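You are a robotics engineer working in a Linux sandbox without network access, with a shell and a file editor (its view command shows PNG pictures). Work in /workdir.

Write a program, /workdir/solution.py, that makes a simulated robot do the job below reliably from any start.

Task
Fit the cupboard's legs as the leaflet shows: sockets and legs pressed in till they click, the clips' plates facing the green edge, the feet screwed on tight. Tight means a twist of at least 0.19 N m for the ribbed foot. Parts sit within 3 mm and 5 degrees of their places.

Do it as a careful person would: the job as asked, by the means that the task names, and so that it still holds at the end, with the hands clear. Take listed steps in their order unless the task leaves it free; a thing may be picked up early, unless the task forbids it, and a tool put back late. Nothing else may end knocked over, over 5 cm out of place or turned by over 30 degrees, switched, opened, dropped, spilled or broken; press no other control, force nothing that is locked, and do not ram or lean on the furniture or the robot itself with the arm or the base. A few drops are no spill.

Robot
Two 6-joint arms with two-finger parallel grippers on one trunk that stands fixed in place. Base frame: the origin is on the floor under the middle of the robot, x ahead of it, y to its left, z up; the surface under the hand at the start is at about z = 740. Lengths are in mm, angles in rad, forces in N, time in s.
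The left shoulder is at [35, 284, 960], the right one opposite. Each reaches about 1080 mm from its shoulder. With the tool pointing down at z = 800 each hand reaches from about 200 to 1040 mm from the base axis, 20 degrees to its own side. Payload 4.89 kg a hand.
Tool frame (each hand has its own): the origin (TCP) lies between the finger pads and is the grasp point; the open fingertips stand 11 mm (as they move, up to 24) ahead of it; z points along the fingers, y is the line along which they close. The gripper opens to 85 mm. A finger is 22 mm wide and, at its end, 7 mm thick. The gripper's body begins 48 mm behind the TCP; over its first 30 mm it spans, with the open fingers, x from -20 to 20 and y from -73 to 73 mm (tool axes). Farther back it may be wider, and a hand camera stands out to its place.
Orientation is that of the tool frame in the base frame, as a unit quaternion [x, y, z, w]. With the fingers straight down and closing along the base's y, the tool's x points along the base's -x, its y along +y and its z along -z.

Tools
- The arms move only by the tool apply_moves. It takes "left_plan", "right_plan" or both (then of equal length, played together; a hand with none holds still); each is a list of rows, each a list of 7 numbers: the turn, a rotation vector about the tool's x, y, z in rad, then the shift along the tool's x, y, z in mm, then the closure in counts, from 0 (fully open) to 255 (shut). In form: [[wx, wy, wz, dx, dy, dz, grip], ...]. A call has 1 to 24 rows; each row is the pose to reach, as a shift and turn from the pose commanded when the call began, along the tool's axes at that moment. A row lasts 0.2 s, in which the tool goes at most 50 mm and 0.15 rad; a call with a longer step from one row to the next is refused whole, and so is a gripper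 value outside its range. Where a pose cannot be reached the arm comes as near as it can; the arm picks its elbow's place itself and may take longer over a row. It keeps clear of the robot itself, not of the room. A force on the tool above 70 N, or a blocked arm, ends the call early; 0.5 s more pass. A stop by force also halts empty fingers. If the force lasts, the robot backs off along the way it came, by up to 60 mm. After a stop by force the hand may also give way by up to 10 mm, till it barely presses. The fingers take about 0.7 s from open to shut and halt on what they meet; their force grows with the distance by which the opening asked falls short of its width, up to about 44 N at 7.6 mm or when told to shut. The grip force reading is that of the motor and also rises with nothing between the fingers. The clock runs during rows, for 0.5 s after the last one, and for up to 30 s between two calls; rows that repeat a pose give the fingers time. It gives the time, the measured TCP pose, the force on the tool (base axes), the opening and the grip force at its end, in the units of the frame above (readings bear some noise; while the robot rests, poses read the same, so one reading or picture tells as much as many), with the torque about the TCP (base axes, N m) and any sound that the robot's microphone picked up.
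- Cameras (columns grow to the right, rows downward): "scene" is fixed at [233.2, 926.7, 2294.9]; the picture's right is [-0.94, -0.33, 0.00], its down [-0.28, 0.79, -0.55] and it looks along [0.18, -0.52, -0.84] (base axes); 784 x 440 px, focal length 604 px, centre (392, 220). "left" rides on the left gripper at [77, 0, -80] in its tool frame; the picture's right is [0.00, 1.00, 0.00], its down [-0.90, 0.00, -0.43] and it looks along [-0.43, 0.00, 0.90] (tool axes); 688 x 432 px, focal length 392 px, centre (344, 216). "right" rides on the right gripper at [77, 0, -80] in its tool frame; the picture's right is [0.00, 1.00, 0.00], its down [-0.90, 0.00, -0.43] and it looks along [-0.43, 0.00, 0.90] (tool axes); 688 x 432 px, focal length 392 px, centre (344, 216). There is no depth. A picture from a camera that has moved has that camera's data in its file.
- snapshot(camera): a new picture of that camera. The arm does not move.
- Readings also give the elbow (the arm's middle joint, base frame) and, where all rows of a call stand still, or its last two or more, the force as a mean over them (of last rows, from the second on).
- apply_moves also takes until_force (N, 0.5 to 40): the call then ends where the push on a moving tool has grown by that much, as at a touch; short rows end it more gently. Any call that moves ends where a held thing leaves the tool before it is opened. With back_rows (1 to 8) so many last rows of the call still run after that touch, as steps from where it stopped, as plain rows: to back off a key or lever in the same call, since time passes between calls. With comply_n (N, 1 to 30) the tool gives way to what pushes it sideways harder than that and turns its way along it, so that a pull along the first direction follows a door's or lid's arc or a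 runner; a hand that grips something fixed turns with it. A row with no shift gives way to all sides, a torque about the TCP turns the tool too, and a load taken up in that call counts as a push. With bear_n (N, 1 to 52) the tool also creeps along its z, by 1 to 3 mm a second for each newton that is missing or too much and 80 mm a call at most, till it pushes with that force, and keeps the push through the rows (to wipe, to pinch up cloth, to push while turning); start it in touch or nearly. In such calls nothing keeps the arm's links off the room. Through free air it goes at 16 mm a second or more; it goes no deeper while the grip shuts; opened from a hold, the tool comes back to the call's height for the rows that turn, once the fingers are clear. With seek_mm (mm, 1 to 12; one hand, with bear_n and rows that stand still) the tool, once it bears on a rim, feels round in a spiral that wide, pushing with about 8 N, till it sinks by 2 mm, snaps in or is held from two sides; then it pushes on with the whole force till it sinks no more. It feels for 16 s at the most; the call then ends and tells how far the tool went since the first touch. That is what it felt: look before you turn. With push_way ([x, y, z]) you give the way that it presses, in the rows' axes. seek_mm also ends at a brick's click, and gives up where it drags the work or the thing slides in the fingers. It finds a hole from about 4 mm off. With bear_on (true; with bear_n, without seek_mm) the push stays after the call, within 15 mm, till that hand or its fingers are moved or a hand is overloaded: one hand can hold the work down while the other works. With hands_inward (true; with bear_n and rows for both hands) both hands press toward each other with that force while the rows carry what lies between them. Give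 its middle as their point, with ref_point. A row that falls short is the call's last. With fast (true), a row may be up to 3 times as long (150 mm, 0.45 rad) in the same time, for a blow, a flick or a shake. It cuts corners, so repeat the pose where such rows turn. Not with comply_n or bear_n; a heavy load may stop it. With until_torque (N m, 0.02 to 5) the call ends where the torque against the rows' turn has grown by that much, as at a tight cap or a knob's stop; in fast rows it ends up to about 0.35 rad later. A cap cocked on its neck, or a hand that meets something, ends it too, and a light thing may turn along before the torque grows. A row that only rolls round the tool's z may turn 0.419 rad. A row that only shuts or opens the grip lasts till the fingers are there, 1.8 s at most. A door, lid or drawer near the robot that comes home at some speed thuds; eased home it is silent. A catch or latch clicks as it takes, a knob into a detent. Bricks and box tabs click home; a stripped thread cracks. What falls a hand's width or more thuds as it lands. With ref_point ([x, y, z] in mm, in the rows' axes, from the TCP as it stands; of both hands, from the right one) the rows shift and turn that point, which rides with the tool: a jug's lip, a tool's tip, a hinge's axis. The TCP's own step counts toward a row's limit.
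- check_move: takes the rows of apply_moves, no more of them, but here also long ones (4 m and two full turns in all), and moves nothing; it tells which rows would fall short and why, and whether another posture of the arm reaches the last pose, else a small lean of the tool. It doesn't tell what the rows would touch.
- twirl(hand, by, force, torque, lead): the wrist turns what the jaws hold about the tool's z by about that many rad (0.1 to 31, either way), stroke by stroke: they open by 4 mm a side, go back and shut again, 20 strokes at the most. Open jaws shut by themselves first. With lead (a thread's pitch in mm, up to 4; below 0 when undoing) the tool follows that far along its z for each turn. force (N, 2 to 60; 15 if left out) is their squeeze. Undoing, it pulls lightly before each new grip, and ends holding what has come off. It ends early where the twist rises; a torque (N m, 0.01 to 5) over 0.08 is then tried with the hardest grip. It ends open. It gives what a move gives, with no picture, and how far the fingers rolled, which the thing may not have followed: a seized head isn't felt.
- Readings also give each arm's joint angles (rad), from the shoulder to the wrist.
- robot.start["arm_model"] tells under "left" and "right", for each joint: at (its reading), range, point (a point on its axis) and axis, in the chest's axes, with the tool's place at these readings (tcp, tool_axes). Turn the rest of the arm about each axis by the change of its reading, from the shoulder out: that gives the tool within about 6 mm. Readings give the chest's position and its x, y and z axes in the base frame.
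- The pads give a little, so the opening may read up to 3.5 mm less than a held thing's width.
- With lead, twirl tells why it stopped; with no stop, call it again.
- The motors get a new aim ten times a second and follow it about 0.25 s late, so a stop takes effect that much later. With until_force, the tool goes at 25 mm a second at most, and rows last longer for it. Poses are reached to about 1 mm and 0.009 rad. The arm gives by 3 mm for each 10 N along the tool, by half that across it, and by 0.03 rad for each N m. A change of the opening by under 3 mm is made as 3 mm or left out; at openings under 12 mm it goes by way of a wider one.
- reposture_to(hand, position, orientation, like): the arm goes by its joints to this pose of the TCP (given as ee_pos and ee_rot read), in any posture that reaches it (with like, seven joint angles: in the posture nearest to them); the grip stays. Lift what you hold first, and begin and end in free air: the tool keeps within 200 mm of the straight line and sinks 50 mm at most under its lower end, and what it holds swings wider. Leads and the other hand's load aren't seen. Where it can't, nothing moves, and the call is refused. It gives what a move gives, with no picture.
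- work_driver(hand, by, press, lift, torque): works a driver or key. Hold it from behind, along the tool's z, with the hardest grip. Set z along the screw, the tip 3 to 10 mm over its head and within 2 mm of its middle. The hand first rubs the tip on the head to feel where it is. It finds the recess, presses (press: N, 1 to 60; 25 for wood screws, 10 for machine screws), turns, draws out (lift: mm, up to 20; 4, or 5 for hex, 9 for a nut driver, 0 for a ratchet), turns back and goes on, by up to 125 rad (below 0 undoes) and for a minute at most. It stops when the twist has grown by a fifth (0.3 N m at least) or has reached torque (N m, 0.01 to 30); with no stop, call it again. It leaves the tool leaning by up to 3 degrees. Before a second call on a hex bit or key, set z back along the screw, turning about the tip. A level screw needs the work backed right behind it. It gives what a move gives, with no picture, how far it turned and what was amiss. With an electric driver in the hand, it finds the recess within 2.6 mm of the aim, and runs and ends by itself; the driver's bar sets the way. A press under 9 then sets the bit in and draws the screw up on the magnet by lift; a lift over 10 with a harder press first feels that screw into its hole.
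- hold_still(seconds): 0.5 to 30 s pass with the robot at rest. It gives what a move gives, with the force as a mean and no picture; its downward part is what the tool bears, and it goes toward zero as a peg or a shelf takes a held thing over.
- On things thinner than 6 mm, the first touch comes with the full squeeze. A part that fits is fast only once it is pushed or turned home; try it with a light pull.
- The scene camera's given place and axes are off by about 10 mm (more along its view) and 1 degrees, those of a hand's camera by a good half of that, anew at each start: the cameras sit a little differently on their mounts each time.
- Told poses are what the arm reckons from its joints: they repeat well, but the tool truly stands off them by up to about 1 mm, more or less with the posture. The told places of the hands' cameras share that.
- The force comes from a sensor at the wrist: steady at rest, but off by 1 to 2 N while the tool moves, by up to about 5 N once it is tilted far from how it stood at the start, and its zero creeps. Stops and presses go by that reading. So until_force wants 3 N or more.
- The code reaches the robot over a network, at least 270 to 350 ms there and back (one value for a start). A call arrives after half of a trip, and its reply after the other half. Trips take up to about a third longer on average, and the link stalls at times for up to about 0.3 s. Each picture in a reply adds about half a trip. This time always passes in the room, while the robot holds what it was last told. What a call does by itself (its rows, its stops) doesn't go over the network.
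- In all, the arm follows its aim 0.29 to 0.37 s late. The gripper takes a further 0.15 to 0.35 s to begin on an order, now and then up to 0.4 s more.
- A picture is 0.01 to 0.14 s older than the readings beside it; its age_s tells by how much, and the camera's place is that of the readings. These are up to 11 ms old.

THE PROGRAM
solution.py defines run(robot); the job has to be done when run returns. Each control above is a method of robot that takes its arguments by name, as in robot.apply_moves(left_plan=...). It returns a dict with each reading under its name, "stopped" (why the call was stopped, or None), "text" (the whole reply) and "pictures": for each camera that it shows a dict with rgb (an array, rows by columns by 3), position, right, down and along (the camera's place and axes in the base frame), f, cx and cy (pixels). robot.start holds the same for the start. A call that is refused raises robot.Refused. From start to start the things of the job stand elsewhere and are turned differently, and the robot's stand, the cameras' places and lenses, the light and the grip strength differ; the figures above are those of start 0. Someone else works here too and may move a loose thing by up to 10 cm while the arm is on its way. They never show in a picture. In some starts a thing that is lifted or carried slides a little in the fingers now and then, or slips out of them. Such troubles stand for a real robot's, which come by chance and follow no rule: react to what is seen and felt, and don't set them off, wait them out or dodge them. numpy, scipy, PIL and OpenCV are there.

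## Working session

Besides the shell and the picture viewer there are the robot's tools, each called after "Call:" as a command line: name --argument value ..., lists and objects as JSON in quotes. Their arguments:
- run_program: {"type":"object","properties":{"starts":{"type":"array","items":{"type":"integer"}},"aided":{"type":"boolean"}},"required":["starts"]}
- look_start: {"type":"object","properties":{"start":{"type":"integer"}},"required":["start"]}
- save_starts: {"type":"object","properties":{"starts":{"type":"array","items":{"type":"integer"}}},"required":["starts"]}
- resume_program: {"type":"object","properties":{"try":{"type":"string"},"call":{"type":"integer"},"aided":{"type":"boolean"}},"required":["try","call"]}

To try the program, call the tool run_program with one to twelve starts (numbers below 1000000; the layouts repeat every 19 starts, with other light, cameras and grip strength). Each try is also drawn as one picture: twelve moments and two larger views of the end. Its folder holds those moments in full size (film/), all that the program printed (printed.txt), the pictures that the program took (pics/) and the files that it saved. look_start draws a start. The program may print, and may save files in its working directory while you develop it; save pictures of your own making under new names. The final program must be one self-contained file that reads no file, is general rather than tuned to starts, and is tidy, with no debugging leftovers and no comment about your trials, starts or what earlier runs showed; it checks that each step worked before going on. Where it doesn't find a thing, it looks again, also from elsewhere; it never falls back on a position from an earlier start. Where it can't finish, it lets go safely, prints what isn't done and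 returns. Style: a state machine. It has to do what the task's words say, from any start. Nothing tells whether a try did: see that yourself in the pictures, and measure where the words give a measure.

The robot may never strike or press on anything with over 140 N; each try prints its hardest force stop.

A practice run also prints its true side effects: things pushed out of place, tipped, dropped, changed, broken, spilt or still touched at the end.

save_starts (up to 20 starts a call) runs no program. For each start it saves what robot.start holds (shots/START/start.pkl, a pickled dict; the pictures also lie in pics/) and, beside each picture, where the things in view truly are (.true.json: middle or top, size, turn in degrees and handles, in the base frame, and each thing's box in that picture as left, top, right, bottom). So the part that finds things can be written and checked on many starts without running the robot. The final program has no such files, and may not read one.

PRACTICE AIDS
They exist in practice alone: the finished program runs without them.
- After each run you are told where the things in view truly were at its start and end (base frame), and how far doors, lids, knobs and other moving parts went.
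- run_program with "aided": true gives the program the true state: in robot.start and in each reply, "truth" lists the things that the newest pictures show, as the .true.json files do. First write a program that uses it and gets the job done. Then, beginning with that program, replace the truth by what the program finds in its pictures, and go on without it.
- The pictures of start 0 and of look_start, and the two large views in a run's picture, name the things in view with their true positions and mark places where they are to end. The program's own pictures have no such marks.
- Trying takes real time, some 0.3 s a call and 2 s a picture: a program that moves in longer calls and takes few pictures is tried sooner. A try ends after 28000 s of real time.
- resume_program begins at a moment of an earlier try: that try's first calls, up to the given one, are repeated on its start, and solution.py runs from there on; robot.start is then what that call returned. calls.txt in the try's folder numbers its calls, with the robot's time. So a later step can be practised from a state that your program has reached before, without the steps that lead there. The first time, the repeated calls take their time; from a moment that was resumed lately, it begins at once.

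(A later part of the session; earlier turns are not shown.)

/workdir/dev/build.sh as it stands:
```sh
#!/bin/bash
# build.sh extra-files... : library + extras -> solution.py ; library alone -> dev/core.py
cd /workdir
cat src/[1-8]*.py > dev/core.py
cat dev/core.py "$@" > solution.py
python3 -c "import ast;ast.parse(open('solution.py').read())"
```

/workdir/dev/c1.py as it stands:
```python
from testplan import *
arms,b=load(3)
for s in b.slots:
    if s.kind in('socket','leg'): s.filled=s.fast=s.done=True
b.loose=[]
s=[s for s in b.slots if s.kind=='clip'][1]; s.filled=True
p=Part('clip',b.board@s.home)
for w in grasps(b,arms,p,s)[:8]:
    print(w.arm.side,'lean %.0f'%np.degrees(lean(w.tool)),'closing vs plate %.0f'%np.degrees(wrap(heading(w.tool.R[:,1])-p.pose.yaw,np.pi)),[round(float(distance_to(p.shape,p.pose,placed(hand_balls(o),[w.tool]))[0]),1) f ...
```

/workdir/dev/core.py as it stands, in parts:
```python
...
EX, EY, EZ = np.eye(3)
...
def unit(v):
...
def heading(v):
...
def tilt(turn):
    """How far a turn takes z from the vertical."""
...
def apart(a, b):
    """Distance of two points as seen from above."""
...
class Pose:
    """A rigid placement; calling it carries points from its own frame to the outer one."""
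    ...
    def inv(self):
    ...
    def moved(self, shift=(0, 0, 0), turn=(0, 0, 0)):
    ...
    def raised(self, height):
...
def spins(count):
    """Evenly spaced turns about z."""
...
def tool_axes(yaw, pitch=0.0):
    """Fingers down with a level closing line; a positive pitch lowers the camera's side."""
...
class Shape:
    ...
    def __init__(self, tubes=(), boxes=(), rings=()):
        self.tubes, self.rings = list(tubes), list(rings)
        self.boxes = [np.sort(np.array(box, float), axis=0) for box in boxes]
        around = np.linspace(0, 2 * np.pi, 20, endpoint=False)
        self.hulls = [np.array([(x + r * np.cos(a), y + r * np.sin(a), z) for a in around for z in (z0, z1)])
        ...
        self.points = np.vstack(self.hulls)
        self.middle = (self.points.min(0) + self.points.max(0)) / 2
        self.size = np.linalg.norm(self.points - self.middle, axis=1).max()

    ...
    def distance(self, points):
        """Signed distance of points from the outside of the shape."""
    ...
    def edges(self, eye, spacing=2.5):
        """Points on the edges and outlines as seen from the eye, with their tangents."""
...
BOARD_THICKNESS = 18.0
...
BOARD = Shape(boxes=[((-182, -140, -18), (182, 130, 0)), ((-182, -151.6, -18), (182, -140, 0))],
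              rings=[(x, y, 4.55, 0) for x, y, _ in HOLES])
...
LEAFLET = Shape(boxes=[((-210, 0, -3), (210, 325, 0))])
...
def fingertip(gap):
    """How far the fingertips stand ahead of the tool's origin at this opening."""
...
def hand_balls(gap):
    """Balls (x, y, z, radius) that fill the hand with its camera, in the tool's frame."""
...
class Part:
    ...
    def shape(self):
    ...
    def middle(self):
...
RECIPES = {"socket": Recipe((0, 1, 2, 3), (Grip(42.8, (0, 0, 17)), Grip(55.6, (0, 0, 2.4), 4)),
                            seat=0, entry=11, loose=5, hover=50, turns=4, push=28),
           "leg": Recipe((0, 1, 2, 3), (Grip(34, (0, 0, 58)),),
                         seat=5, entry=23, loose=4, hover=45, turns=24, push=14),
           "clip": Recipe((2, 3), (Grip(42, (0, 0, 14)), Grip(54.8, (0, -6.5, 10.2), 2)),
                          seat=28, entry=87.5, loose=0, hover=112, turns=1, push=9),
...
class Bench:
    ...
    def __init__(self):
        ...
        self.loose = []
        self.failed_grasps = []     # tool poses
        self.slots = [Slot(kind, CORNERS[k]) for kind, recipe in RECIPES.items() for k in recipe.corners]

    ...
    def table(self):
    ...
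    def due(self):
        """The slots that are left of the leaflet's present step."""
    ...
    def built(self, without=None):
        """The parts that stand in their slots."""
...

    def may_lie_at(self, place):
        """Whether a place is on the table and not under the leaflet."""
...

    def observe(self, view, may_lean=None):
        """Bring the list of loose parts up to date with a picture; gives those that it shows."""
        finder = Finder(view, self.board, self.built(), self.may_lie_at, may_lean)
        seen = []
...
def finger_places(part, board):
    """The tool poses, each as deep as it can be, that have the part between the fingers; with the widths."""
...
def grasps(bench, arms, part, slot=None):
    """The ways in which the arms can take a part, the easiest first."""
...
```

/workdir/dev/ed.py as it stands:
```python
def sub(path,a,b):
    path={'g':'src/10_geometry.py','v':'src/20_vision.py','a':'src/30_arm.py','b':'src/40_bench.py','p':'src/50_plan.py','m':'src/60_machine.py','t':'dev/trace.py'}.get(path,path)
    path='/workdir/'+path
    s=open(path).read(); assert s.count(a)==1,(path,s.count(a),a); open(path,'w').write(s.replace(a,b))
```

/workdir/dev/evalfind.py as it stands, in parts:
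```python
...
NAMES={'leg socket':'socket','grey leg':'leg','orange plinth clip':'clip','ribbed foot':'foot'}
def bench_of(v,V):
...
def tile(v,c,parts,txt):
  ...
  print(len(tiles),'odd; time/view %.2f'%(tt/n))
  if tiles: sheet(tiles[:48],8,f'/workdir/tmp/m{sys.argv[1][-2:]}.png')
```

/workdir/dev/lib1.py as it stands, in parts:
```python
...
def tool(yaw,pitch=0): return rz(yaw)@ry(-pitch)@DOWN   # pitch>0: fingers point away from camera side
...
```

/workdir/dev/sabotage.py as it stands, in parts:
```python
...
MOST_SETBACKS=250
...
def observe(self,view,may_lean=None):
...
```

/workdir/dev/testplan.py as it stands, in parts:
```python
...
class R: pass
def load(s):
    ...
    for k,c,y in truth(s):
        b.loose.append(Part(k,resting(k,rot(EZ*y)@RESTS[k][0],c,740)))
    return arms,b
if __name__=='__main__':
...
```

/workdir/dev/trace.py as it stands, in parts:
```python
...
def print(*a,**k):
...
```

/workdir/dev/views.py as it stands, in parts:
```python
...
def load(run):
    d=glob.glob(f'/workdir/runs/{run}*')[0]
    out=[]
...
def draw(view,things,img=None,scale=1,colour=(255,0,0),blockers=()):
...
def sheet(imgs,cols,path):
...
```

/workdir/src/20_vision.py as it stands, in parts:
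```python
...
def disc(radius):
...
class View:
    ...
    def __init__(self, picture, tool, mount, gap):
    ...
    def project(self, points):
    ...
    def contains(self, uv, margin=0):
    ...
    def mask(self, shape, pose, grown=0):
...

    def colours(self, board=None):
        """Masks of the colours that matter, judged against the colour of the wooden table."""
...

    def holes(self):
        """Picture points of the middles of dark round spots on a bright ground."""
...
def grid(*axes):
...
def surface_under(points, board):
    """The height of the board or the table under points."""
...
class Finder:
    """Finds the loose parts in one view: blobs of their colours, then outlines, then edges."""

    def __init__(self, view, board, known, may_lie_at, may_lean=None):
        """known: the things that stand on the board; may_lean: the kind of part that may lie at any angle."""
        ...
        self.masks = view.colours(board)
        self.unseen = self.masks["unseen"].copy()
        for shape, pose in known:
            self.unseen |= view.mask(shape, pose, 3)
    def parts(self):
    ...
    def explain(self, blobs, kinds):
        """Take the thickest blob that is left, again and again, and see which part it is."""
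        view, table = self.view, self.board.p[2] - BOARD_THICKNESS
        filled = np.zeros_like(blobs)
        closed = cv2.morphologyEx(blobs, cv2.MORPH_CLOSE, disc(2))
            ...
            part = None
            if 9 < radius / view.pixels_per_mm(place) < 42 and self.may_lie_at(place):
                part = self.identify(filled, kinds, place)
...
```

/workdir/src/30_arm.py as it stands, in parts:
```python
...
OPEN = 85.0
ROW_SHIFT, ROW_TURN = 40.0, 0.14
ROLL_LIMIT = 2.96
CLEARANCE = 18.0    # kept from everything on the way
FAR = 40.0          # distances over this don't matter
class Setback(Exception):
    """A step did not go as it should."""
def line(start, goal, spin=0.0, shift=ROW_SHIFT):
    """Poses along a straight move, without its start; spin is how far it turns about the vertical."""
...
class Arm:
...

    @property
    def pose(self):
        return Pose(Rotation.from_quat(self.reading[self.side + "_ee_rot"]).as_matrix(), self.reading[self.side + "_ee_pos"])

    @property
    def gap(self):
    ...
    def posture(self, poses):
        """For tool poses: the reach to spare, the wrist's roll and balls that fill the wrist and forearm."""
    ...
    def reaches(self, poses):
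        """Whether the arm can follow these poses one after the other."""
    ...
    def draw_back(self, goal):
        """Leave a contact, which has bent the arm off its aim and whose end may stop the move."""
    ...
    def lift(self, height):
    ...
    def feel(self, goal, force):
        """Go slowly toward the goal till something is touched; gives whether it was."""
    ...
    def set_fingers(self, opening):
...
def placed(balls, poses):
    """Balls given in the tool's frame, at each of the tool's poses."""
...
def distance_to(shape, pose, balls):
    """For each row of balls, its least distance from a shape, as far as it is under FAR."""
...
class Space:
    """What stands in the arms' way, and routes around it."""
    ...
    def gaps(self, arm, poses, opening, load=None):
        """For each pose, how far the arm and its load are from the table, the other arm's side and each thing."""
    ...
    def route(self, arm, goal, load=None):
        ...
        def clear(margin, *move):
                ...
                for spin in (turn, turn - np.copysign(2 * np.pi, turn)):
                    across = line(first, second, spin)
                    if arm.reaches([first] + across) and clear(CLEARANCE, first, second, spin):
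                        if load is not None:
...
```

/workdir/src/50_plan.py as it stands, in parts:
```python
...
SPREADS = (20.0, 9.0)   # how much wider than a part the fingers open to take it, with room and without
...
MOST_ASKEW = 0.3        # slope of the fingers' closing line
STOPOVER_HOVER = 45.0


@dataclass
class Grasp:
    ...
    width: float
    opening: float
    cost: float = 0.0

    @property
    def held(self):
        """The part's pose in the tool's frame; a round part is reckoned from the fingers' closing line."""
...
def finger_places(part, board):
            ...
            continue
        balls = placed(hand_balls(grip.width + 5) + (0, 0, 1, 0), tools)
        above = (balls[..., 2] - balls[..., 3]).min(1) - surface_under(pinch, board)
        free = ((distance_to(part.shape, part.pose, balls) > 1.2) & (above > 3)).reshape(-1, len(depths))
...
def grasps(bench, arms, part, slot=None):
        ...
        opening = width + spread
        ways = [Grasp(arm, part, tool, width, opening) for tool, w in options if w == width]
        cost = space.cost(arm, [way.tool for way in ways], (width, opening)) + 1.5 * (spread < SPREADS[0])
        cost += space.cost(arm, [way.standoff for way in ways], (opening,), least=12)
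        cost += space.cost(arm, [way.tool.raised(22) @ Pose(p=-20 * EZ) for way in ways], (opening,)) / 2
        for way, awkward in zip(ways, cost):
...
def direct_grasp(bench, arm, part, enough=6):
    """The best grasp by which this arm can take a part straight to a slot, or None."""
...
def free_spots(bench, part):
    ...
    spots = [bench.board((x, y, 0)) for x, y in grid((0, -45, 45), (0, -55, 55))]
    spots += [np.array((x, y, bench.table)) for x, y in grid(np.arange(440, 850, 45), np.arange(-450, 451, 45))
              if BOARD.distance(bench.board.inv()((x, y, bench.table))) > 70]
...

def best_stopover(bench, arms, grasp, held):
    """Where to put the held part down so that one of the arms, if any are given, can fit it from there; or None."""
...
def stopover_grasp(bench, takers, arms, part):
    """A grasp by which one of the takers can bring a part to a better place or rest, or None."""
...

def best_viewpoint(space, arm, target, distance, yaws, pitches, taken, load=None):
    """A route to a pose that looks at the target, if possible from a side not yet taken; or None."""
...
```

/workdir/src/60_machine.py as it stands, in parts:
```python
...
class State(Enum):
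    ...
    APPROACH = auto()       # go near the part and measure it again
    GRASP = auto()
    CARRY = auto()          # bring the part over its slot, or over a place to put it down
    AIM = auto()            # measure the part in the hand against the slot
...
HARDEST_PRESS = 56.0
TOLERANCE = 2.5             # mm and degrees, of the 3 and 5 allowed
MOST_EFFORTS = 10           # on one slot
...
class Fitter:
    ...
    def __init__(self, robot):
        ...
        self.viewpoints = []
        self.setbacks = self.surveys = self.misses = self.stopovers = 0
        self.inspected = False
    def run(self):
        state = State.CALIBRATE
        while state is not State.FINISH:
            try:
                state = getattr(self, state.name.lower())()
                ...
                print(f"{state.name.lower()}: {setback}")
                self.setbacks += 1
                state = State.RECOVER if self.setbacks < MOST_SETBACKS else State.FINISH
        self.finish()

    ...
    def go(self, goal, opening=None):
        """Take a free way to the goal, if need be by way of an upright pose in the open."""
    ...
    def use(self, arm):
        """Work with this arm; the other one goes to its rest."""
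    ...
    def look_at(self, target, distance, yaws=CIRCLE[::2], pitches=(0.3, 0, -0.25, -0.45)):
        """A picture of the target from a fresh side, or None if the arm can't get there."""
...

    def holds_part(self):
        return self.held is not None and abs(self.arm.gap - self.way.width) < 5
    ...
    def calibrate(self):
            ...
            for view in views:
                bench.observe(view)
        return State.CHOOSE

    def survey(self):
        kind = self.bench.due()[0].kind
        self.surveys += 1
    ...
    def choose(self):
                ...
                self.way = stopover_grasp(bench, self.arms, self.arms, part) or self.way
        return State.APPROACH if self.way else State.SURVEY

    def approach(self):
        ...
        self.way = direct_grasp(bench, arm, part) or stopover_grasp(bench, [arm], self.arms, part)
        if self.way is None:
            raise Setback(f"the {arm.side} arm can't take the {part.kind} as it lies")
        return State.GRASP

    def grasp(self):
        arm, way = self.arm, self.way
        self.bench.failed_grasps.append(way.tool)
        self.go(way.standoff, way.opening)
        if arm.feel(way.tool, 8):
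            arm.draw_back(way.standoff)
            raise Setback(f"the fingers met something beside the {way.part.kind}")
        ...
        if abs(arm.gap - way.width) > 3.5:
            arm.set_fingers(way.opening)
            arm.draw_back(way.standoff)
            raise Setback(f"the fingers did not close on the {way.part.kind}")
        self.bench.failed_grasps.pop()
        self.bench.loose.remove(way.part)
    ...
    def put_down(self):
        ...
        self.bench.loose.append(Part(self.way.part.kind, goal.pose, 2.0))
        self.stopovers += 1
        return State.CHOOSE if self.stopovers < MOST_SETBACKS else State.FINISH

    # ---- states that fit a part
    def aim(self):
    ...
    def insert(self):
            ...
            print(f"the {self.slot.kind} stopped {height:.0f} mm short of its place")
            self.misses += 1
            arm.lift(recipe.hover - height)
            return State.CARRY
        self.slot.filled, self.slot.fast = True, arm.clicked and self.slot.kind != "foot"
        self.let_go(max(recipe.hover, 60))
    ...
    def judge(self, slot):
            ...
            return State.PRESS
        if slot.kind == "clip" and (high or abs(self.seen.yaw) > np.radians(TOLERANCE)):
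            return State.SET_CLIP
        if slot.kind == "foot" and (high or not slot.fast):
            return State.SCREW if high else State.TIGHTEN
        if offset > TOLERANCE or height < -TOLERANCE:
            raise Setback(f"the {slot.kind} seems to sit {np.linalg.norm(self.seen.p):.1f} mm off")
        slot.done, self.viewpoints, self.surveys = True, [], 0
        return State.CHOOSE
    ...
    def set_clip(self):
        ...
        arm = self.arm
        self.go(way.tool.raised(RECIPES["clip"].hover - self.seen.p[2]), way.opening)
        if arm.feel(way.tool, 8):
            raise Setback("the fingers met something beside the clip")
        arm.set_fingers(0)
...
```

```bash
cd /workdir && python3 - <<'E'
import sys,re; sys.path.insert(0,'dev')
from ed import sub
def between(path,a,b,new):
    p='/workdir/src/'+path; s=open(p).read(); i=s.index(a); j=s.index(b,i) if b else len(s); open(p,'w').write(s[:i]+new+s[j:])
between('30_arm.py','                    across = line(first, second, spin)\n',None,'''                    across = [first] + line(first, second, spin, ROW_SHIFT if load is None else CARRY_SHIFT)
                    if arm.reaches(across) and clear(CLEARANCE, first, second, spin):
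                        low = across if load is None else self.lowered(arm, across, load)
                        if clear(margins[0], arm.aim, low[0]) and clear(margins[1], goal, low[-1]):
                            across = low
                        return line(arm.aim, across[0]) + across[1:] + line(across[-1], goal)
        return None

    def lowered(self, arm, poses, load):
        """A level way for a load, brought down to just over what stands or may stand on the table."""
        space = Space(self.things, self.floor + 34)
        drops, sinking = np.zeros(len(poses)), np.ones(len(poses), bool)
        for drop in range(10, 200, 10):
            lower = [pose.raised(-drop) for pose in poses]
            sinking &= (space.gaps(arm, lower, arm.gap, load).min(1) > CLEARANCE + 4) & (arm.posture(lower)[0] > 10)
            drops[sinking] = drop
        steps = np.arange(len(poses))
        return [pose.raised(-(drops + 1.3 * CARRY_SHIFT * np.abs(steps - k)).min()) for k, pose in enumerate(poses)]
''')
sub('a','ROW_SHIFT, ROW_TURN = 40.0, 0.14','ROW_SHIFT, CARRY_SHIFT, ROW_TURN = 40.0, 22.0, 0.14')
# ---- bench
sub('b','''        self.failed_grasps = []     # tool poses
''','''        self.footprint = None       # outline of the part of the table that is known to bear things
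        self.failed_grasps = []     # tool poses
''')
sub('b','''    def may_lie_at(self, place):''','''    def mark_footprint(self):
        """A table's top is convex, so it reaches at least around all that lies on it."""
        points = [*self.board(BOARD.points), *(part.middle for part in self.loose if part.score > 1.45 and not part.fallen)]
        self.footprint = cv2.convexHull(np.float32(points)[:, :2].copy())

    def inland(self, place):
        """How far a place lies inside the footprint."""
        return cv2.pointPolygonTest(self.footprint, (float(place[0]), float(place[1])), True)

    def may_lie_at(self, place):''')
# ---- plan
sub('p','''    opening: float
    cost: float = 0.0
''','''    opening: float
    rise: float         # from how far above and behind its place the tool comes in
    back: float
    cost: float = 0.0
''')
sub('p','''    @property
    def standoff(self):
        """Where the tool starts to feel its way down to the part."""
        return self.tool.raised(45) @ Pose(p=-40 * EZ)
''','''    def standoff(self, share=1.0):
        """Where the tool starts to feel its way to the part."""
        return self.tool.raised(share * self.rise) @ Pose(p=-share * self.back * EZ)
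''')
sub('p','''        balls = placed(hand_balls(grip.width + 5) + (0, 0, 1, 0), tools)
''','''        balls = placed(np.vstack([hand_balls(grip.width + spread) for spread in (5, 12, SPREADS[0])]) + (0, 0, 1, 0), tools)
''')
sub('p','ways = [Grasp(arm, part, tool, width, opening) for tool, w in options if w == width]','ways = [Grasp(arm, part, tool, width, opening, *((10, 85) if slot else (45, 40))) for tool, w in options if w == width]')
sub('p','[way.standoff for way in ways]','[way.standoff() for way in ways]')
sub('p','[way.tool.raised(22) @ Pose(p=-20 * EZ) for way in ways]','[way.standoff(0.5) for way in ways]')
between('50_plan.py','    spots += [np.array((x, y, bench.table))','def best_stopover(','''    table = [np.array((x, y, bench.table)) for x, y in grid(np.arange(400, 900, 35), np.arange(-490, 491, 35))]
    spots += [spot for spot in table if bench.inland(spot) > 20 and BOARD.distance(bench.board.inv()(spot)) > 70]
    room = [min(apart(spot, other) for other in others) for spot in spots]
    ranked = sorted(zip(spots, room), key=lambda entry: apart(entry[0], (560, 0)) - 3 * min(entry[1], 130) - bench.inland(entry[0]))
    return [spot for spot, room in ranked if room > 85 and bench.may_lie_at(spot + 100 * EX)]


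''')
sub('p','''def best_viewpoint(''','''def best_push(bench, arms, part):
    """How to push a hemmed-in part toward more room with shut fingers: the arm and the tool's first and last pose; or None."""
    space, surface = bench.space(without=part), surface_under(part.middle, bench.board)
    things = [(shape, pose) for shape, pose in space.things if shape is not BOARD or surface == bench.table]
    body = placed(np.c_[part.shape.skin, np.zeros(len(part.shape.skin))], [part.pose])
    pushes = []
    for way in [turn.R[:, 0] for turn in spins(24)]:
        along = body + np.linspace(0, PUSH, 4)[:, None, None] * (*way, 0)
        room = np.min([np.full(4, FAR)] + [distance_to(shape, pose, along) for shape, pose in things], axis=0)
        if room.min() < min(room[0], 3) - 1:
            continue
        gain = room[-1] / 6 + min(bench.inland(part.middle + PUSH * way), 100) / 30
        for turn, pitch, height in itertools.product(np.arange(4) * np.pi / 2, (0, 0.5, -0.5), (6, 14, 23)):
            tips = [Pose(tool_axes(heading(way) + turn, pitch), (*(part.middle - back * way)[:2], surface + height)) for back in range(20, 81, 4)]
            tools = [tip @ Pose(p=-fingertip(0) * EZ) for tip in tips]
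            free = distance_to(part.shape, part.pose, placed(hand_balls(0), tools)) > 3
            if free[-1] and not free.all():
                start = tools[np.flatnonzero(~free)[-1] + 1]
                pushes.append((start, start.moved((PUSH + 5) * way), height / 15 + 2 * pitch ** 2 - gain))
    if not pushes:
        return None
    starts, ends, cost = zip(*pushes)
    costs = np.array([cost + space.cost(arm, starts, (0,)) / 2 + space.cost(arm, ends, (0,)) / 2
                      + space.cost(arm, [start.raised(PUSH_HOVER) for start in starts], (0,), least=12) for arm in arms])
    side, k = np.unravel_index(costs.argmin(), costs.shape)
    return (arms[side], starts[k], ends[k]) if np.isfinite(costs.min()) else None


def best_viewpoint(''')
sub('p','STOPOVER_HOVER = 45.0\n','STOPOVER_HOVER = 45.0\nPUSH, PUSH_HOVER = 30.0, 65.0\n')
sub('g','''        self.middle = (self.points.min(0)''','''        self.skin = self.edges(EX * 1e3, spacing=8)[0]
        self.middle = (self.points.min(0)''')
# ---- machine
M='60_machine.py'
sub('m','''                bench.observe(view)
        return State.CHOOSE

    def survey''','''                bench.observe(view)
        bench.mark_footprint()
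        return State.CHOOSE

    def survey''')
sub('m','    GRASP = auto()\n','    PUSH = auto()           # free a part that lies too close to something\n    GRASP = auto()\n')
between(M,'        return State.APPROACH if self.way else State.SURVEY','    def grasp(self):','''        if self.way:
            return State.APPROACH
        return State.PUSH if parts and self.pushes <= 2 * self.surveys + 1 else State.SURVEY

    def approach(self):
        bench, arm = self.bench, self.way.arm
        part = self.look_closely(arm, self.way.part)
        self.way = direct_grasp(bench, arm, part) or stopover_grasp(bench, [arm], self.arms, part)
        if self.way is None:
            self.count_setback()
        return State.GRASP if self.way else State.CHOOSE

    def push(self):
        bench = self.bench
        self.pushes += 1
        part = max((part for part in bench.loose if part.kind == bench.due()[0].kind), key=lambda part: part.score)
        plan = best_push(bench, self.arms, part)
        part = self.look_closely(plan[0] if plan else self.arms[int(part.middle[1] < 0)], part)
        plan = best_push(bench, [self.arm], part)
        if plan is None:
            return State.CHOOSE
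        arm, start, end = plan
        self.go(start.raised(PUSH_HOVER), 0)
        arm.set_fingers(0)
        if not arm.feel(start, 6):
            arm.feel(end, 10)
            arm.draw_back(arm.aim.moved(4 * unit(start.p - end.p)))
        arm.lift(PUSH_HOVER)
        bench.loose.remove(part)
        return State.SEARCH

''')
sub('m','''        if self.way is None:
            self.count_setback()
''','''        self.setbacks += self.way is None
''')
sub('m','''        while state is not State.FINISH:
''','''        while state is not State.FINISH and self.setbacks < MOST_SETBACKS:
''')
sub('m','''                state = State.RECOVER if self.setbacks < MOST_SETBACKS else State.FINISH
''','''                state = State.RECOVER
''')
sub('m','''        self.stopovers += 1
        return State.CHOOSE if self.stopovers < MOST_SETBACKS else State.FINISH
''','''        self.setbacks += 1
        return State.CHOOSE
''')
sub('m','self.misses = self.stopovers = 0','self.pushes = self.misses = 0')
sub('m','slot.done, self.viewpoints, self.surveys = True, [], 0','slot.done, self.viewpoints, self.surveys, self.pushes = True, [], 0, 0')
sub('m','''    def holds_part(self):''','''    def look_closely(self, arm, wanted):
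        """Measure a loose part afresh from near by."""
        bench, self.last_place = self.bench, wanted.middle
        self.use(arm)
        for _ in range(2):
            view = self.look_at(wanted.middle, 240, pitches=(0, -0.25, -0.45))
            seen = [part for part in (bench.observe(view, wanted.kind) if view else [])
                    if part.kind == wanted.kind and apart(part.middle, wanted.middle) < 130]
            if seen:
                part = min(seen, key=lambda part: apart(part.middle, wanted.middle))
                bench.loose = [other for other in bench.loose if apart(other.middle, part.middle) > 33] + [part]
                return part
        bench.loose = [part for part in bench.loose if part is not wanted]
        raise Setback(f"a {wanted.kind} is not where it was")

    def holds_part(self):''')
s=open('/workdir/src/'+M).read(); s=s.replace('way.standoff,','way.standoff(),').replace('way.standoff)','way.standoff())'); open('/workdir/src/'+M,'w').write(s)
sub('m','''        if slot.kind == "clip" and (high or abs(self.seen.yaw) > np.radians(TOLERANCE)):
            return State.SET_CLIP''','''        if slot.kind == "clip" and (height > 2 * TOLERANCE or abs(self.seen.yaw) > np.radians(3 if slot.efforts < 4 else 4)):
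            return State.SET_CLIP''')
sub('m','''        if offset > TOLERANCE or height < -TOLERANCE:
            raise Setback(f"the {slot.kind} seems to sit {np.linalg.norm(self.seen.p):.1f} mm off")
''','''        if max(offset, abs(height)) > TOLERANCE:
            return State.CHECK
''')
sub('m','TOLERANCE = 2.5             # mm and degrees, of the 3 and 5 allowed','TOLERANCE = 2.5             # mm, of the 3 allowed')
sub('m','''        self.go(way.tool.raised(RECIPES["clip"].hover - self.seen.p[2]), way.opening)
        if arm.feel(way.tool, 8):
''','''        bench.failed_grasps.append(way.tool)    # so that a second effort goes another way
        self.go(way.standoff(), way.opening)
        if arm.feel(way.tool, 8):
            arm.draw_back(way.standoff())
''')
sub('m','''        arm.set_fingers(way.opening)
        arm.lift(RECIPES["clip"].hover)
''','''        arm.set_fingers(way.opening)
        way.tool = arm.aim
        arm.draw_back(way.standoff())
''')
sub('m','''            self.misses += 1
            arm.lift(30)
            return State.CARRY
''','''            self.misses += 2
            arm.lift(30 if arm.aim.p[2] < self.bench.table + 250 else 0)
            return State.CARRY
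''')
E
bash dev/build.sh dev/trace.py dev/sabotage.py; cd dev; sed -i 's/^    return arms,b/    b.mark_footprint()\n    return arms,b/; s/resting(k,rot(EZ\*y)@RESTS\[k\]\[0\],c,740)))/resting(k,rot(EZ*y)@RESTS[k][0],c,740),1.7))/' testplan.py; python3 c1.py | head -4; (python3 testplan.py 0 1 2 3 4 5 6 7 8 9 & python3 testplan.py 10 11 12 13 14 15 16 17 18; wait) 2>&1 | sed 's/ s[LR][0-9]*\/[-0-9.]*//g; s/ f[LR][0-9]*\/[-0-9.]*//g'
```

```text
right lean 40 closing vs plate -30 [1.7, 3.7, 3.1, 2.9] 4.1
right lean 40 closing vs plate -15 [1.7, 3.7, 6.3, 9.5] 4.1
left lean 40 closing vs plate 30 [1.7, 3.7, 3.1, 2.9] 4.1
right lean 45 closing vs plate -30 [1.6, 3.7, 3.2, 3.1] 4.4
10 9s lL45/2.9 lL40/3.9 lL42/6.2 STAGE leg lL42/5.6 cL40/5.7 cR40/5.7
0 11s lR45/2.9 lR40/3.4 lL40/3.3 STAGE leg lL40/3.3 cR40/5.8 cL40/8.0
11 9s lR40/3.0 lL40/2.8 lL40/3.7 lL42/6.1 cL40/5.3 cL40/5.4
1 11s lR45/3.0 lL40/2.9 lL40/4.1 STAGE leg lL45/3.1 cL40/7.3 cR45/7.1
12 9s lR40/3.0 lL45/2.8 lL40/4.3 STAGE leg lL40/3.8 cR40/5.5 cL40/6.8
2 10s lR45/3.6 lR42/4.2 lL45/3.5 STAGE leg lL45/3.0 cL40/5.7 cL40/7.8
13 10s lR40/3.1 lR45/3.2 lL40/4.0 STAGE leg lL40/2.9 cL40/5.4 cR40/5.7
3 10s lR40/3.1 lR40/3.5 lL45/3.3 STAGE leg lL45/3.5 cL40/5.4 cL40/5.4
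14 8s lL42/4.4 lL40/4.6 lR40/4.2 lR42/6.7 cR40/5.7 cL40/5.4
4 9s lR45/2.8 lR40/3.4 lL40/3.7 lL42/5.5 cL40/5.4 cR40/7.7
15 10s lL45/3.3 lR45/3.4 lL45/4.2 lR42/5.5 cR40/5.8 cR40/7.4
5 8s lL45/2.8 lL45/3.5 lL40/4.5 lR42/5.6 cR40/5.9 cL40/5.5
16 8s lR40/3.0 lL45/2.8 lL45/4.9 lR42/6.2 cL40/7.5 STAGE clip cL40/7.3
6 9s lR45/2.8 lR40/3.8 lL40/5.0 STAGE leg lR40/3.1 cR40/5.3 cR40/5.7
17 8s lR45/2.8 lR45/3.5 lL40/3.5 lL42/8.2 cL40/5.6 cR40/5.6
7 10s lR40/2.8 lR45/3.2 lR45/3.6 lL45/3.5 cL40/5.7 cR40/7.8
18 9s lR40/2.9 lL45/2.8 STAGE leg lR45/3.2 STAGE leg lL42/5.0 cL40/7.2 cR40/8.1 FAIL foot [1005. -241.  763.] 0 none
8 8s lL45/3.0 lR45/2.9 STAGE leg lR52/3.1 STAGE leg lR40/3.0 cR40/5.3 cL40/7.8
9 9s lR45/3.0 lR45/3.1 lR42/5.0 lR45/5.8 cR40/5.2 cL40/5.1
```

```bash
cd /workdir/dev && cat > c1.py <<'E'
from testplan import *
arms,b=load(18)
print(b.board.p,b.leaflet.p,np.degrees(b.leaflet.yaw),[t for c in ['scene','left','right'] for t in json.load(open(f'/workdir/shots/18/pics/000_{c}.true.json'))['things'] if t['name']=='leaflet'])
p=[p for p in b.loose if p.kind=='foot' and p.middle[0]>1000][0]; b.loose=[p]
opts=list(finger_places(p,b.board)); print(len(opts))
sp=b.space(without=p); T=[t for t,w in opts]
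g=sp.gaps(arms[1],T,64.5); s=arms[1].posture(T)[0]; print(g.min(1).max(),s.max(),len(grasps(b,arms,p)))
E
python3 c1.py
```

```text
[688.17669413 -14.34048141 758.        ] [943.17669413 -14.34048141 740.        ] -89.99999999999999 []
264
25.70989624561429 119.11159249910429 0
```

View /workdir/shots/18/pics/000_scene.png

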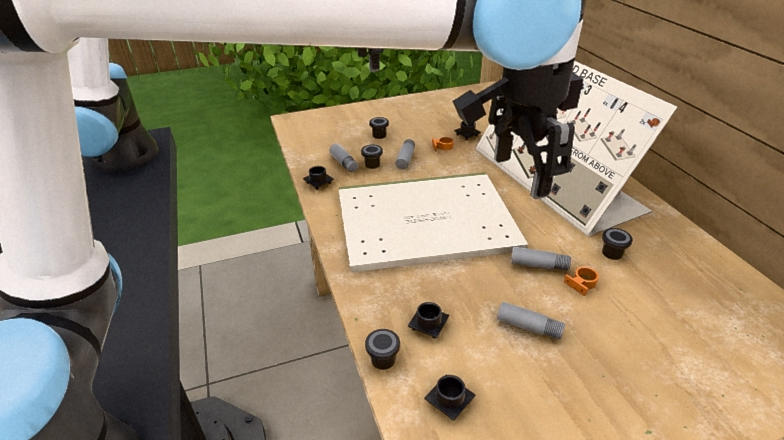

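```bash
cd /workdir/dev && cat > evaldrop.py <<'E'
from evalfind import *
import re
tiles=[]; tt=n=good=0
for run in sys.argv[1:]:
    V=load(run); txt=open(glob.glob(f'/workdir/runs/{run}*')[0]+'/trace.txt').read()
    looks=[int(m) for m in re.findall(r'look (\d+) miss[^\n]*\n\s+saw',txt)]
    start={tuple(t['centre']) for v in V[:16] for t in v.truth or []}
    for i in looks:
        v=V[i]; b=bench_of(v,V)
        if not b.due(): continue
        kind=b.due()[0].kind
        T=[t for t in v.truth if NAMES.get(t['name'])==kind and t['centre'][2]>700 and min(np.linalg.norm(np.subtract(t['centre'],c)) for c in start)>3 and not any(apart(t['centre'],b.board(s.corner))<15 and s.filled and s.kind==kind for s in b.slots)]
        if not T: continue
        t0=time.process_time(); P=b.observe(v,kind); tt+=time.process_time()-t0; n+=1
        for t in T:
            c=np.array(t['centre']); p=min(P,key=lambda p:apart(p.middle,c),default=None)
            if not v.contains(v.project(c),45): continue
            d=np.linalg.norm(p.middle-c) if p else 99
            if d>25: tiles.append(tile(v,c,[],f"{run[-2:]}.{i} MISS {kind} t{t['tilt']}")); continue
            a=np.degrees(tilt(p.pose.R)); tt_=min(t['tilt'],180-t['tilt']) if kind=='clip' else t['tilt']
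            if p.kind!=kind or d>3.5 or abs(a-tt_)>4 or p.score<1.35: tiles.append(tile(v,c,[p],f"{run[-2:]}.{i} {p.kind} {a:.0f} t{t['tilt']}|d{d:.0f} s{p.score:.2f}"))
            else: good+=1
print(good,'good',len(tiles),'odd; cpu %.1f'%(tt/n))
if tiles: sheet(tiles[:32],8,f'/workdir/tmp/m{sys.argv[1][-2:]}.png')
E
export OMP_NUM_THREADS=1 OPENBLAS_NUM_THREADS=1 && (timeout 560 python3 evaldrop.py 021_start20 021_start23 > ../tmp/e1.txt 2>&1 & timeout 560 python3 evaldrop.py 021_start22 021_start21 > ../tmp/e2.txt 2>&1; wait); cat ../tmp/e1.txt ../tmp/e2.txt; cd ..; python3 -c "
import cv2,numpy as np
cv2.imwrite('tmp/a.png',np.vstack([cv2.imread('tmp/m20.png'),cv2.imread('tmp/m22.png')]))"
```

```text
58 good 5 odd; cpu 4.1
30 good 11 odd; cpu 5.9
```

View /workdir/tmp/a.png

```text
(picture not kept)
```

```bash
cd /workdir/dev && cat > c1.py <<'E'
from evalfind import *
ims=[]
for run,i in (('021_start20',63),('021_start23',55),('021_start21',72),('021_start21',79)):
    V=load(run); v=V[i]; b=bench_of(v,V)
    if b.leaflet is None: print('no leaflet'); 
    f=Finder(v,b.board,b.built(),b.may_lie_at)
    P=f.parts(); m=draw(v,[(p.shape,p.pose) for p in P]); g=f.masks['grey']; m[g]=(m[g]*.5+(0,0,120)).astype(np.uint8); m[f.unseen]//=3
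    ims+=[m]; print([(p.kind,p.middle.round(),round(p.score,2)) for p in P if p.kind=='leg'],[t['centre'] for t in v.truth if 'grey' in t['name'] and t['tilt']>45], b.leaflet and b.leaflet.p)
    for t in v.truth:
        if 'grey' in t['name'] and t['tilt']>45 and v.contains(v.project(np.array(t['centre'])),5):
            u=v.project(np.array(t['centre'])).astype(int); c=v.smooth[u[1],u[0]]+8; print('   leg',c,np.log(c[2]/c[0]),f.masks['shade'][u[1],u[0]],'board',np.median(v.smooth[v.mask(BOARD,b.board)],0))
sheet(ims,2,'/workdir/tmp/a.png')
E
python3 c1.py; grep -m1 -A1 "^ *\[('" ../runs/021_start21/trace.txt | head -1 | sed 's/.*)\] //'
```

```text
[] [[583.0, 36.0, 775.0]] [913.78  95.51 740.  ]
   leg [192.22 188.85 192.53] 0.0015957728 0.94774365 board [250.55 238.93 224.31]
[] [[874.0, 120.0, 757.0], [813.0, 419.0, 757.0]] [958.01   7.69 740.  ]
   leg [122.23 136.94 152.09] 0.21855263 1.4724953 board [240.06 251.58 253.54]
[('leg', array([ 950., -294.,  757.]), 1.62)] [[950.0, -294.0, 757.0], [693.0, 191.0, 757.0], [991.0, -209.0, 757.0]] [995.24 -56.77 740.  ]
   leg [114.32 133.08 149.99] 0.2715668 0.94483006 board [184.23 203.   208.39]
   leg [117.22 136.75 153.4 ] 0.26902652 0.97084767 board [184.23 203.   208.39]
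[] [[774.0, -157.0, 17.0], [991.0, -209.0, 757.0]] [995.24 -56.77 740.  ]
   leg [68.1  77.64 83.32] 0.2017769 0.50069 board [214.41 228.98 229.55]
   leg [ 93.61 105.88 115.6 ] 0.21098217 0.68283594 board [214.41 228.98 229.55]
[ 742.5 -100.7  757.3] yaw -90.1 ax [  0.   0. 100.] [996.5 -56.  739.3] yaw -87.8 ax [-81.6  -3.1  57.8]
```

View /workdir/tmp/a.png

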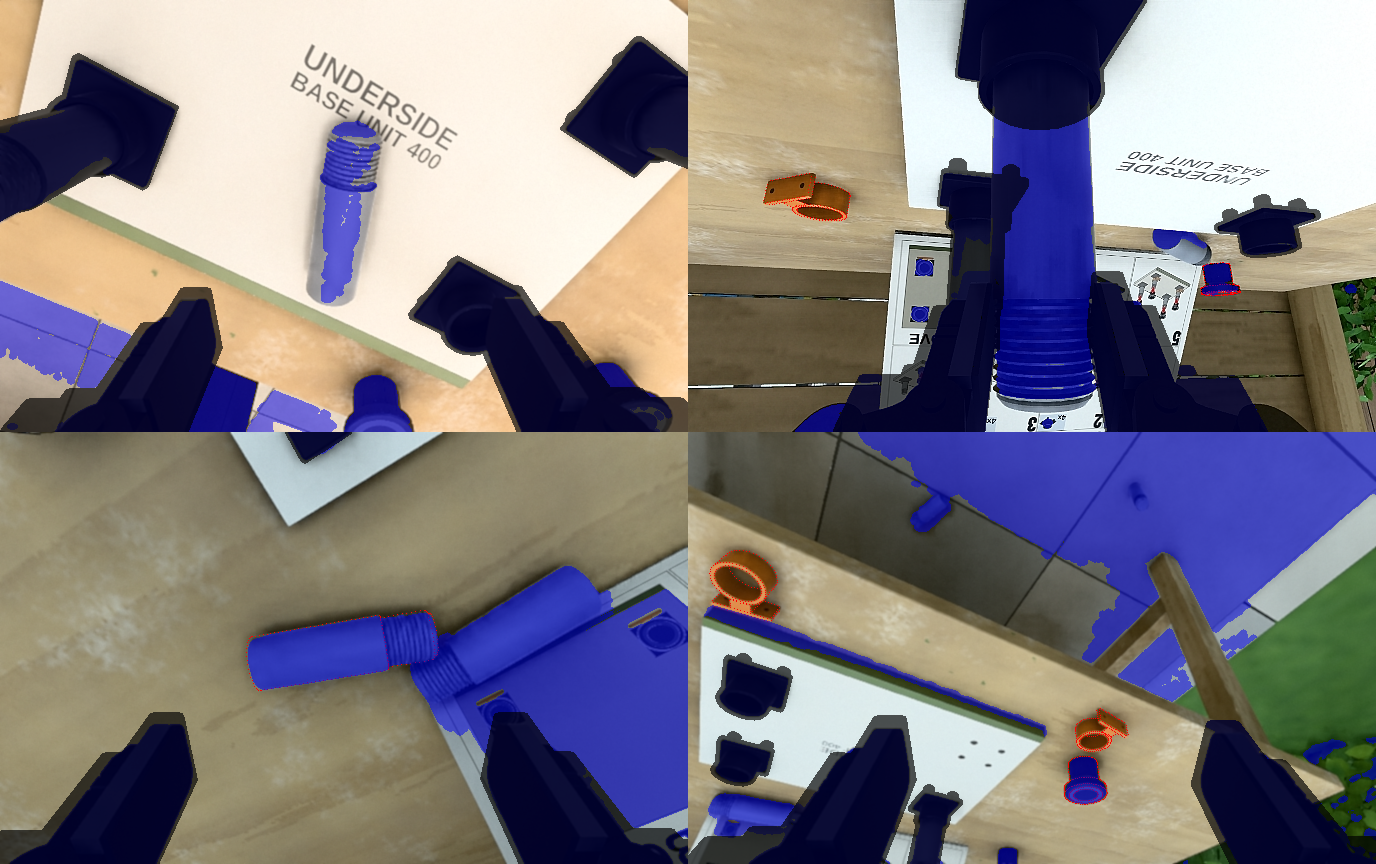

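```bash
cd /workdir && python3 - <<'E'
import sys,re; sys.path.insert(0,'dev')
from ed import sub
def between(path,a,b,new):
    p='/workdir/src/'+path; s=open(p).read(); i=s.index(a); j=s.index(b,i) if b else len(s); open(p,'w').write(s[:i]+new+s[j:])
between('20_vision.py','    def colours(self','    def holes(self','''    def colours(self, board=None, leaflet=None):
        """Masks of the colours that matter, judged against the colour of the wooden table."""
        image = self.smooth + 8
        unseen = self.mask(self.fingers, self.tool, 10 if board is None else 4)
        on_board, on_leaflet = (self.mask(shape, pose, 4) if pose else np.zeros_like(unseen)
                                for shape, pose in ((BOARD, board), (LEAFLET, leaflet)))
        pixels = image[::3, ::3][~(unseen | on_board | on_leaflet)[::3, ::3]]
        pixels = pixels[(pixels[:, 0] > 70) & (pixels[:, 0] > pixels[:, 1])]
        if len(pixels) < 300:
            wood = np.percentile(image[~unseen], 70, axis=0) * (0.8, 0.65, 0.46)
        else:
            warmth = (pixels[:, 0] + pixels[:, 1]) / pixels[:, 2]
            wood = np.median(pixels[warmth >= np.percentile(warmth, 40)], axis=0)
        r, g, b = np.moveaxis(image / wood, 2, 0)
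        blue = np.log(b / r)
        green = (np.log(g / r) > 0.17) & (np.log(b / g) < 0.16) & (g > 0.4)

        # On the board and the leaflet, a part must be bluer or far darker than the board: shadows and print are not.
        white = on_board & ~unseen & (g > 1.12)
        unclipped = white & (self.smooth.max(2) < 245)
        hue = blue - (np.median(blue[unclipped]) if unclipped.sum() > 1000 else 0.43)
        shade = g / (np.median(g[white]) if white.sum() > 1000 else 1.4)
        grey = np.where(on_board | on_leaflet, (hue > 0.04) & (shade < 0.9) | (shade < 0.4),
                        (blue > 0.3) & (g < 1.12) | (r + g < 0.62))
        grey = cv2.morphologyEx((grey & ~green).astype(np.uint8), cv2.MORPH_OPEN, disc(3)) > 0
        return {"unseen": unseen, "green": green, "paper": (blue > 0.2) & (g > 1.12),
                "orange": (np.log(r / g) > 0.15) & (r > 0.3), "grey": grey, "shade": g}

''')
between('20_vision.py','    def __init__(self, view, board, known','        self.unseen = self.masks','''    def __init__(self, view, bench, may_lean=None):
        """may_lean names a kind of part that may also lie at an odd angle."""
        self.view, self.bench, self.may_lean = view, bench, may_lean
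        self.board, self.known = bench.board, bench.built()
        self.masks = view.colours(bench.board, bench.leaflet)
''')
sub('v','for shape, pose in known:','for shape, pose in self.known:')
sub('v','self.may_lie_at(place)','self.bench.may_lie_at(place)')
sub('v','self.view, self.board.p[2] - BOARD_THICKNESS\n        filled','self.view, self.bench.table\n        filled')
sub('b','Finder(view, self.board, self.built(), self.may_lie_at, may_lean)','Finder(view, self, may_lean)')
E
bash dev/build.sh dev/trace.py dev/sabotage.py; cd dev; export OMP_NUM_THREADS=1 OPENBLAS_NUM_THREADS=1 && (timeout 560 python3 evaldrop.py 021_start20 021_start23 > ../tmp/e1.txt 2>&1 & timeout 560 python3 evaldrop.py 021_start22 021_start21 > ../tmp/e2.txt 2>&1; wait); cat ../tmp/e1.txt ../tmp/e2.txt; cd ..; python3 -c "
import cv2,numpy as np
cv2.imwrite('tmp/a.png',np.vstack([cv2.imread('tmp/m20.png'),cv2.imread('tmp/m22.png')]))"
```

```text
57 good 6 odd; cpu 4.2
31 good 10 odd; cpu 6.6
```

View /workdir/tmp/a.png

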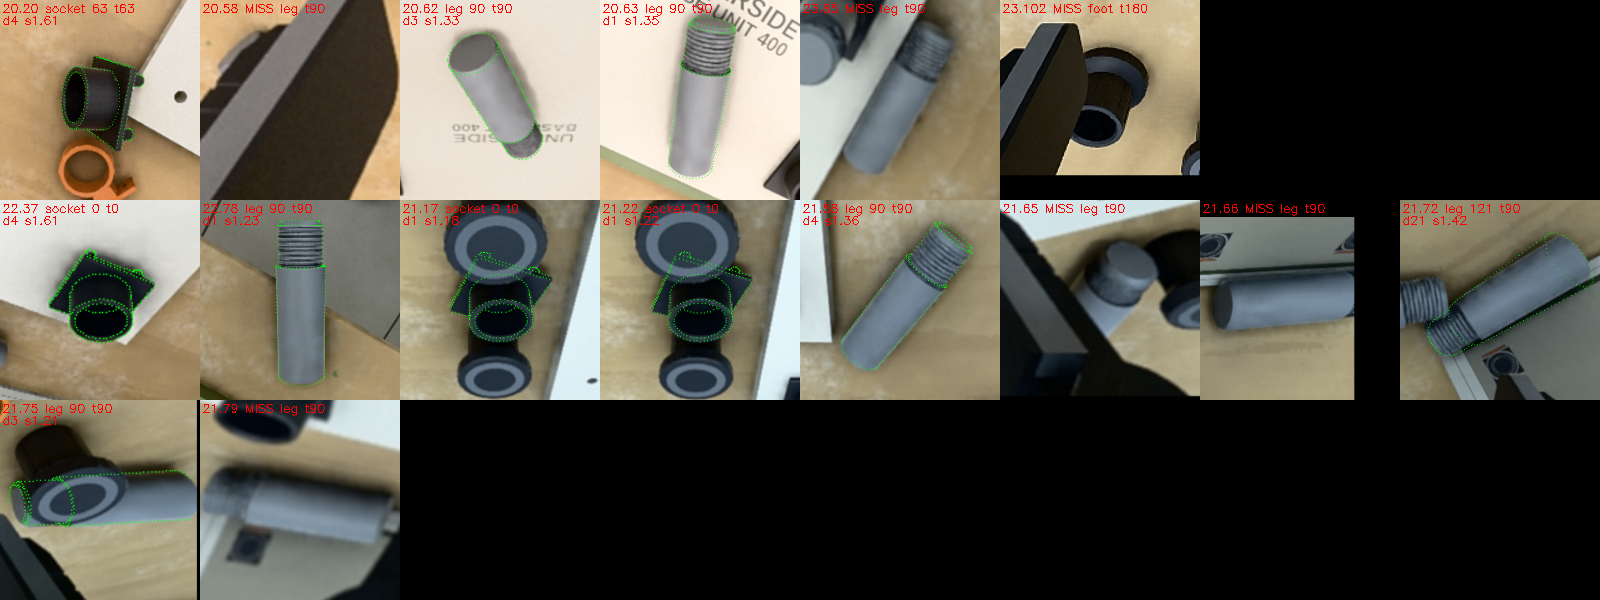

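```bash
cd /workdir; wc -l src/*.py dev/*.py; cat dev/build.sh; ls runs | tail -20
```

```text
   282 src/10_geometry.py
   474 src/20_vision.py
   247 src/30_arm.py
   157 src/40_bench.py
   215 src/50_plan.py
   485 src/60_machine.py
    61 dev/ba.py
    12 dev/c1.py
  1860 dev/core.py
    25 dev/data.py
    43 dev/dims.py
    51 dev/dims2.py
     4 dev/ed.py
    24 dev/evaldrop.py
    46 dev/evalfind.py
    37 dev/exp1.py
    35 dev/exp2.py
    33 dev/exp3.py
    38 dev/exp4.py
    67 dev/exp5.py
    17 dev/exp6.py
    51 dev/exp7.py
    14 dev/exp8.py
    37 dev/h.py
     6 dev/k0.py
     5 dev/k19.py
    21 dev/legs.py
    32 dev/lib0.py
    49 dev/lib1.py
    17 dev/masks.py
    20 dev/mont.py
    14 dev/mountcheck.py
    18 dev/orange.py
    53 dev/sabotage.py
     6 dev/stopcal.py
     8 dev/t2.py
    28 dev/testfind.py
    38 dev/testplan.py
    63 dev/trace.py
    23 dev/views.py
    96 dev/vis0.py
  4812 total
#!/bin/bash
# build.sh extra-files... : library + extras -> solution.py ; library alone -> dev/core.py
cd /workdir
cat src/[1-8]*.py > dev/core.py
cat dev/core.py "$@" > solution.py
python3 -c "import ast;ast.parse(open('solution.py').read())"
007_start0
008_start0
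009_start0
010_start19
011_start19
012_start19
013_start19
014_start19
015_start19
017_start19
018_start19
019_start19
020_start20
020_start21
020_start22
020_start23
021_start20
021_start21
021_start22
021_start23
```

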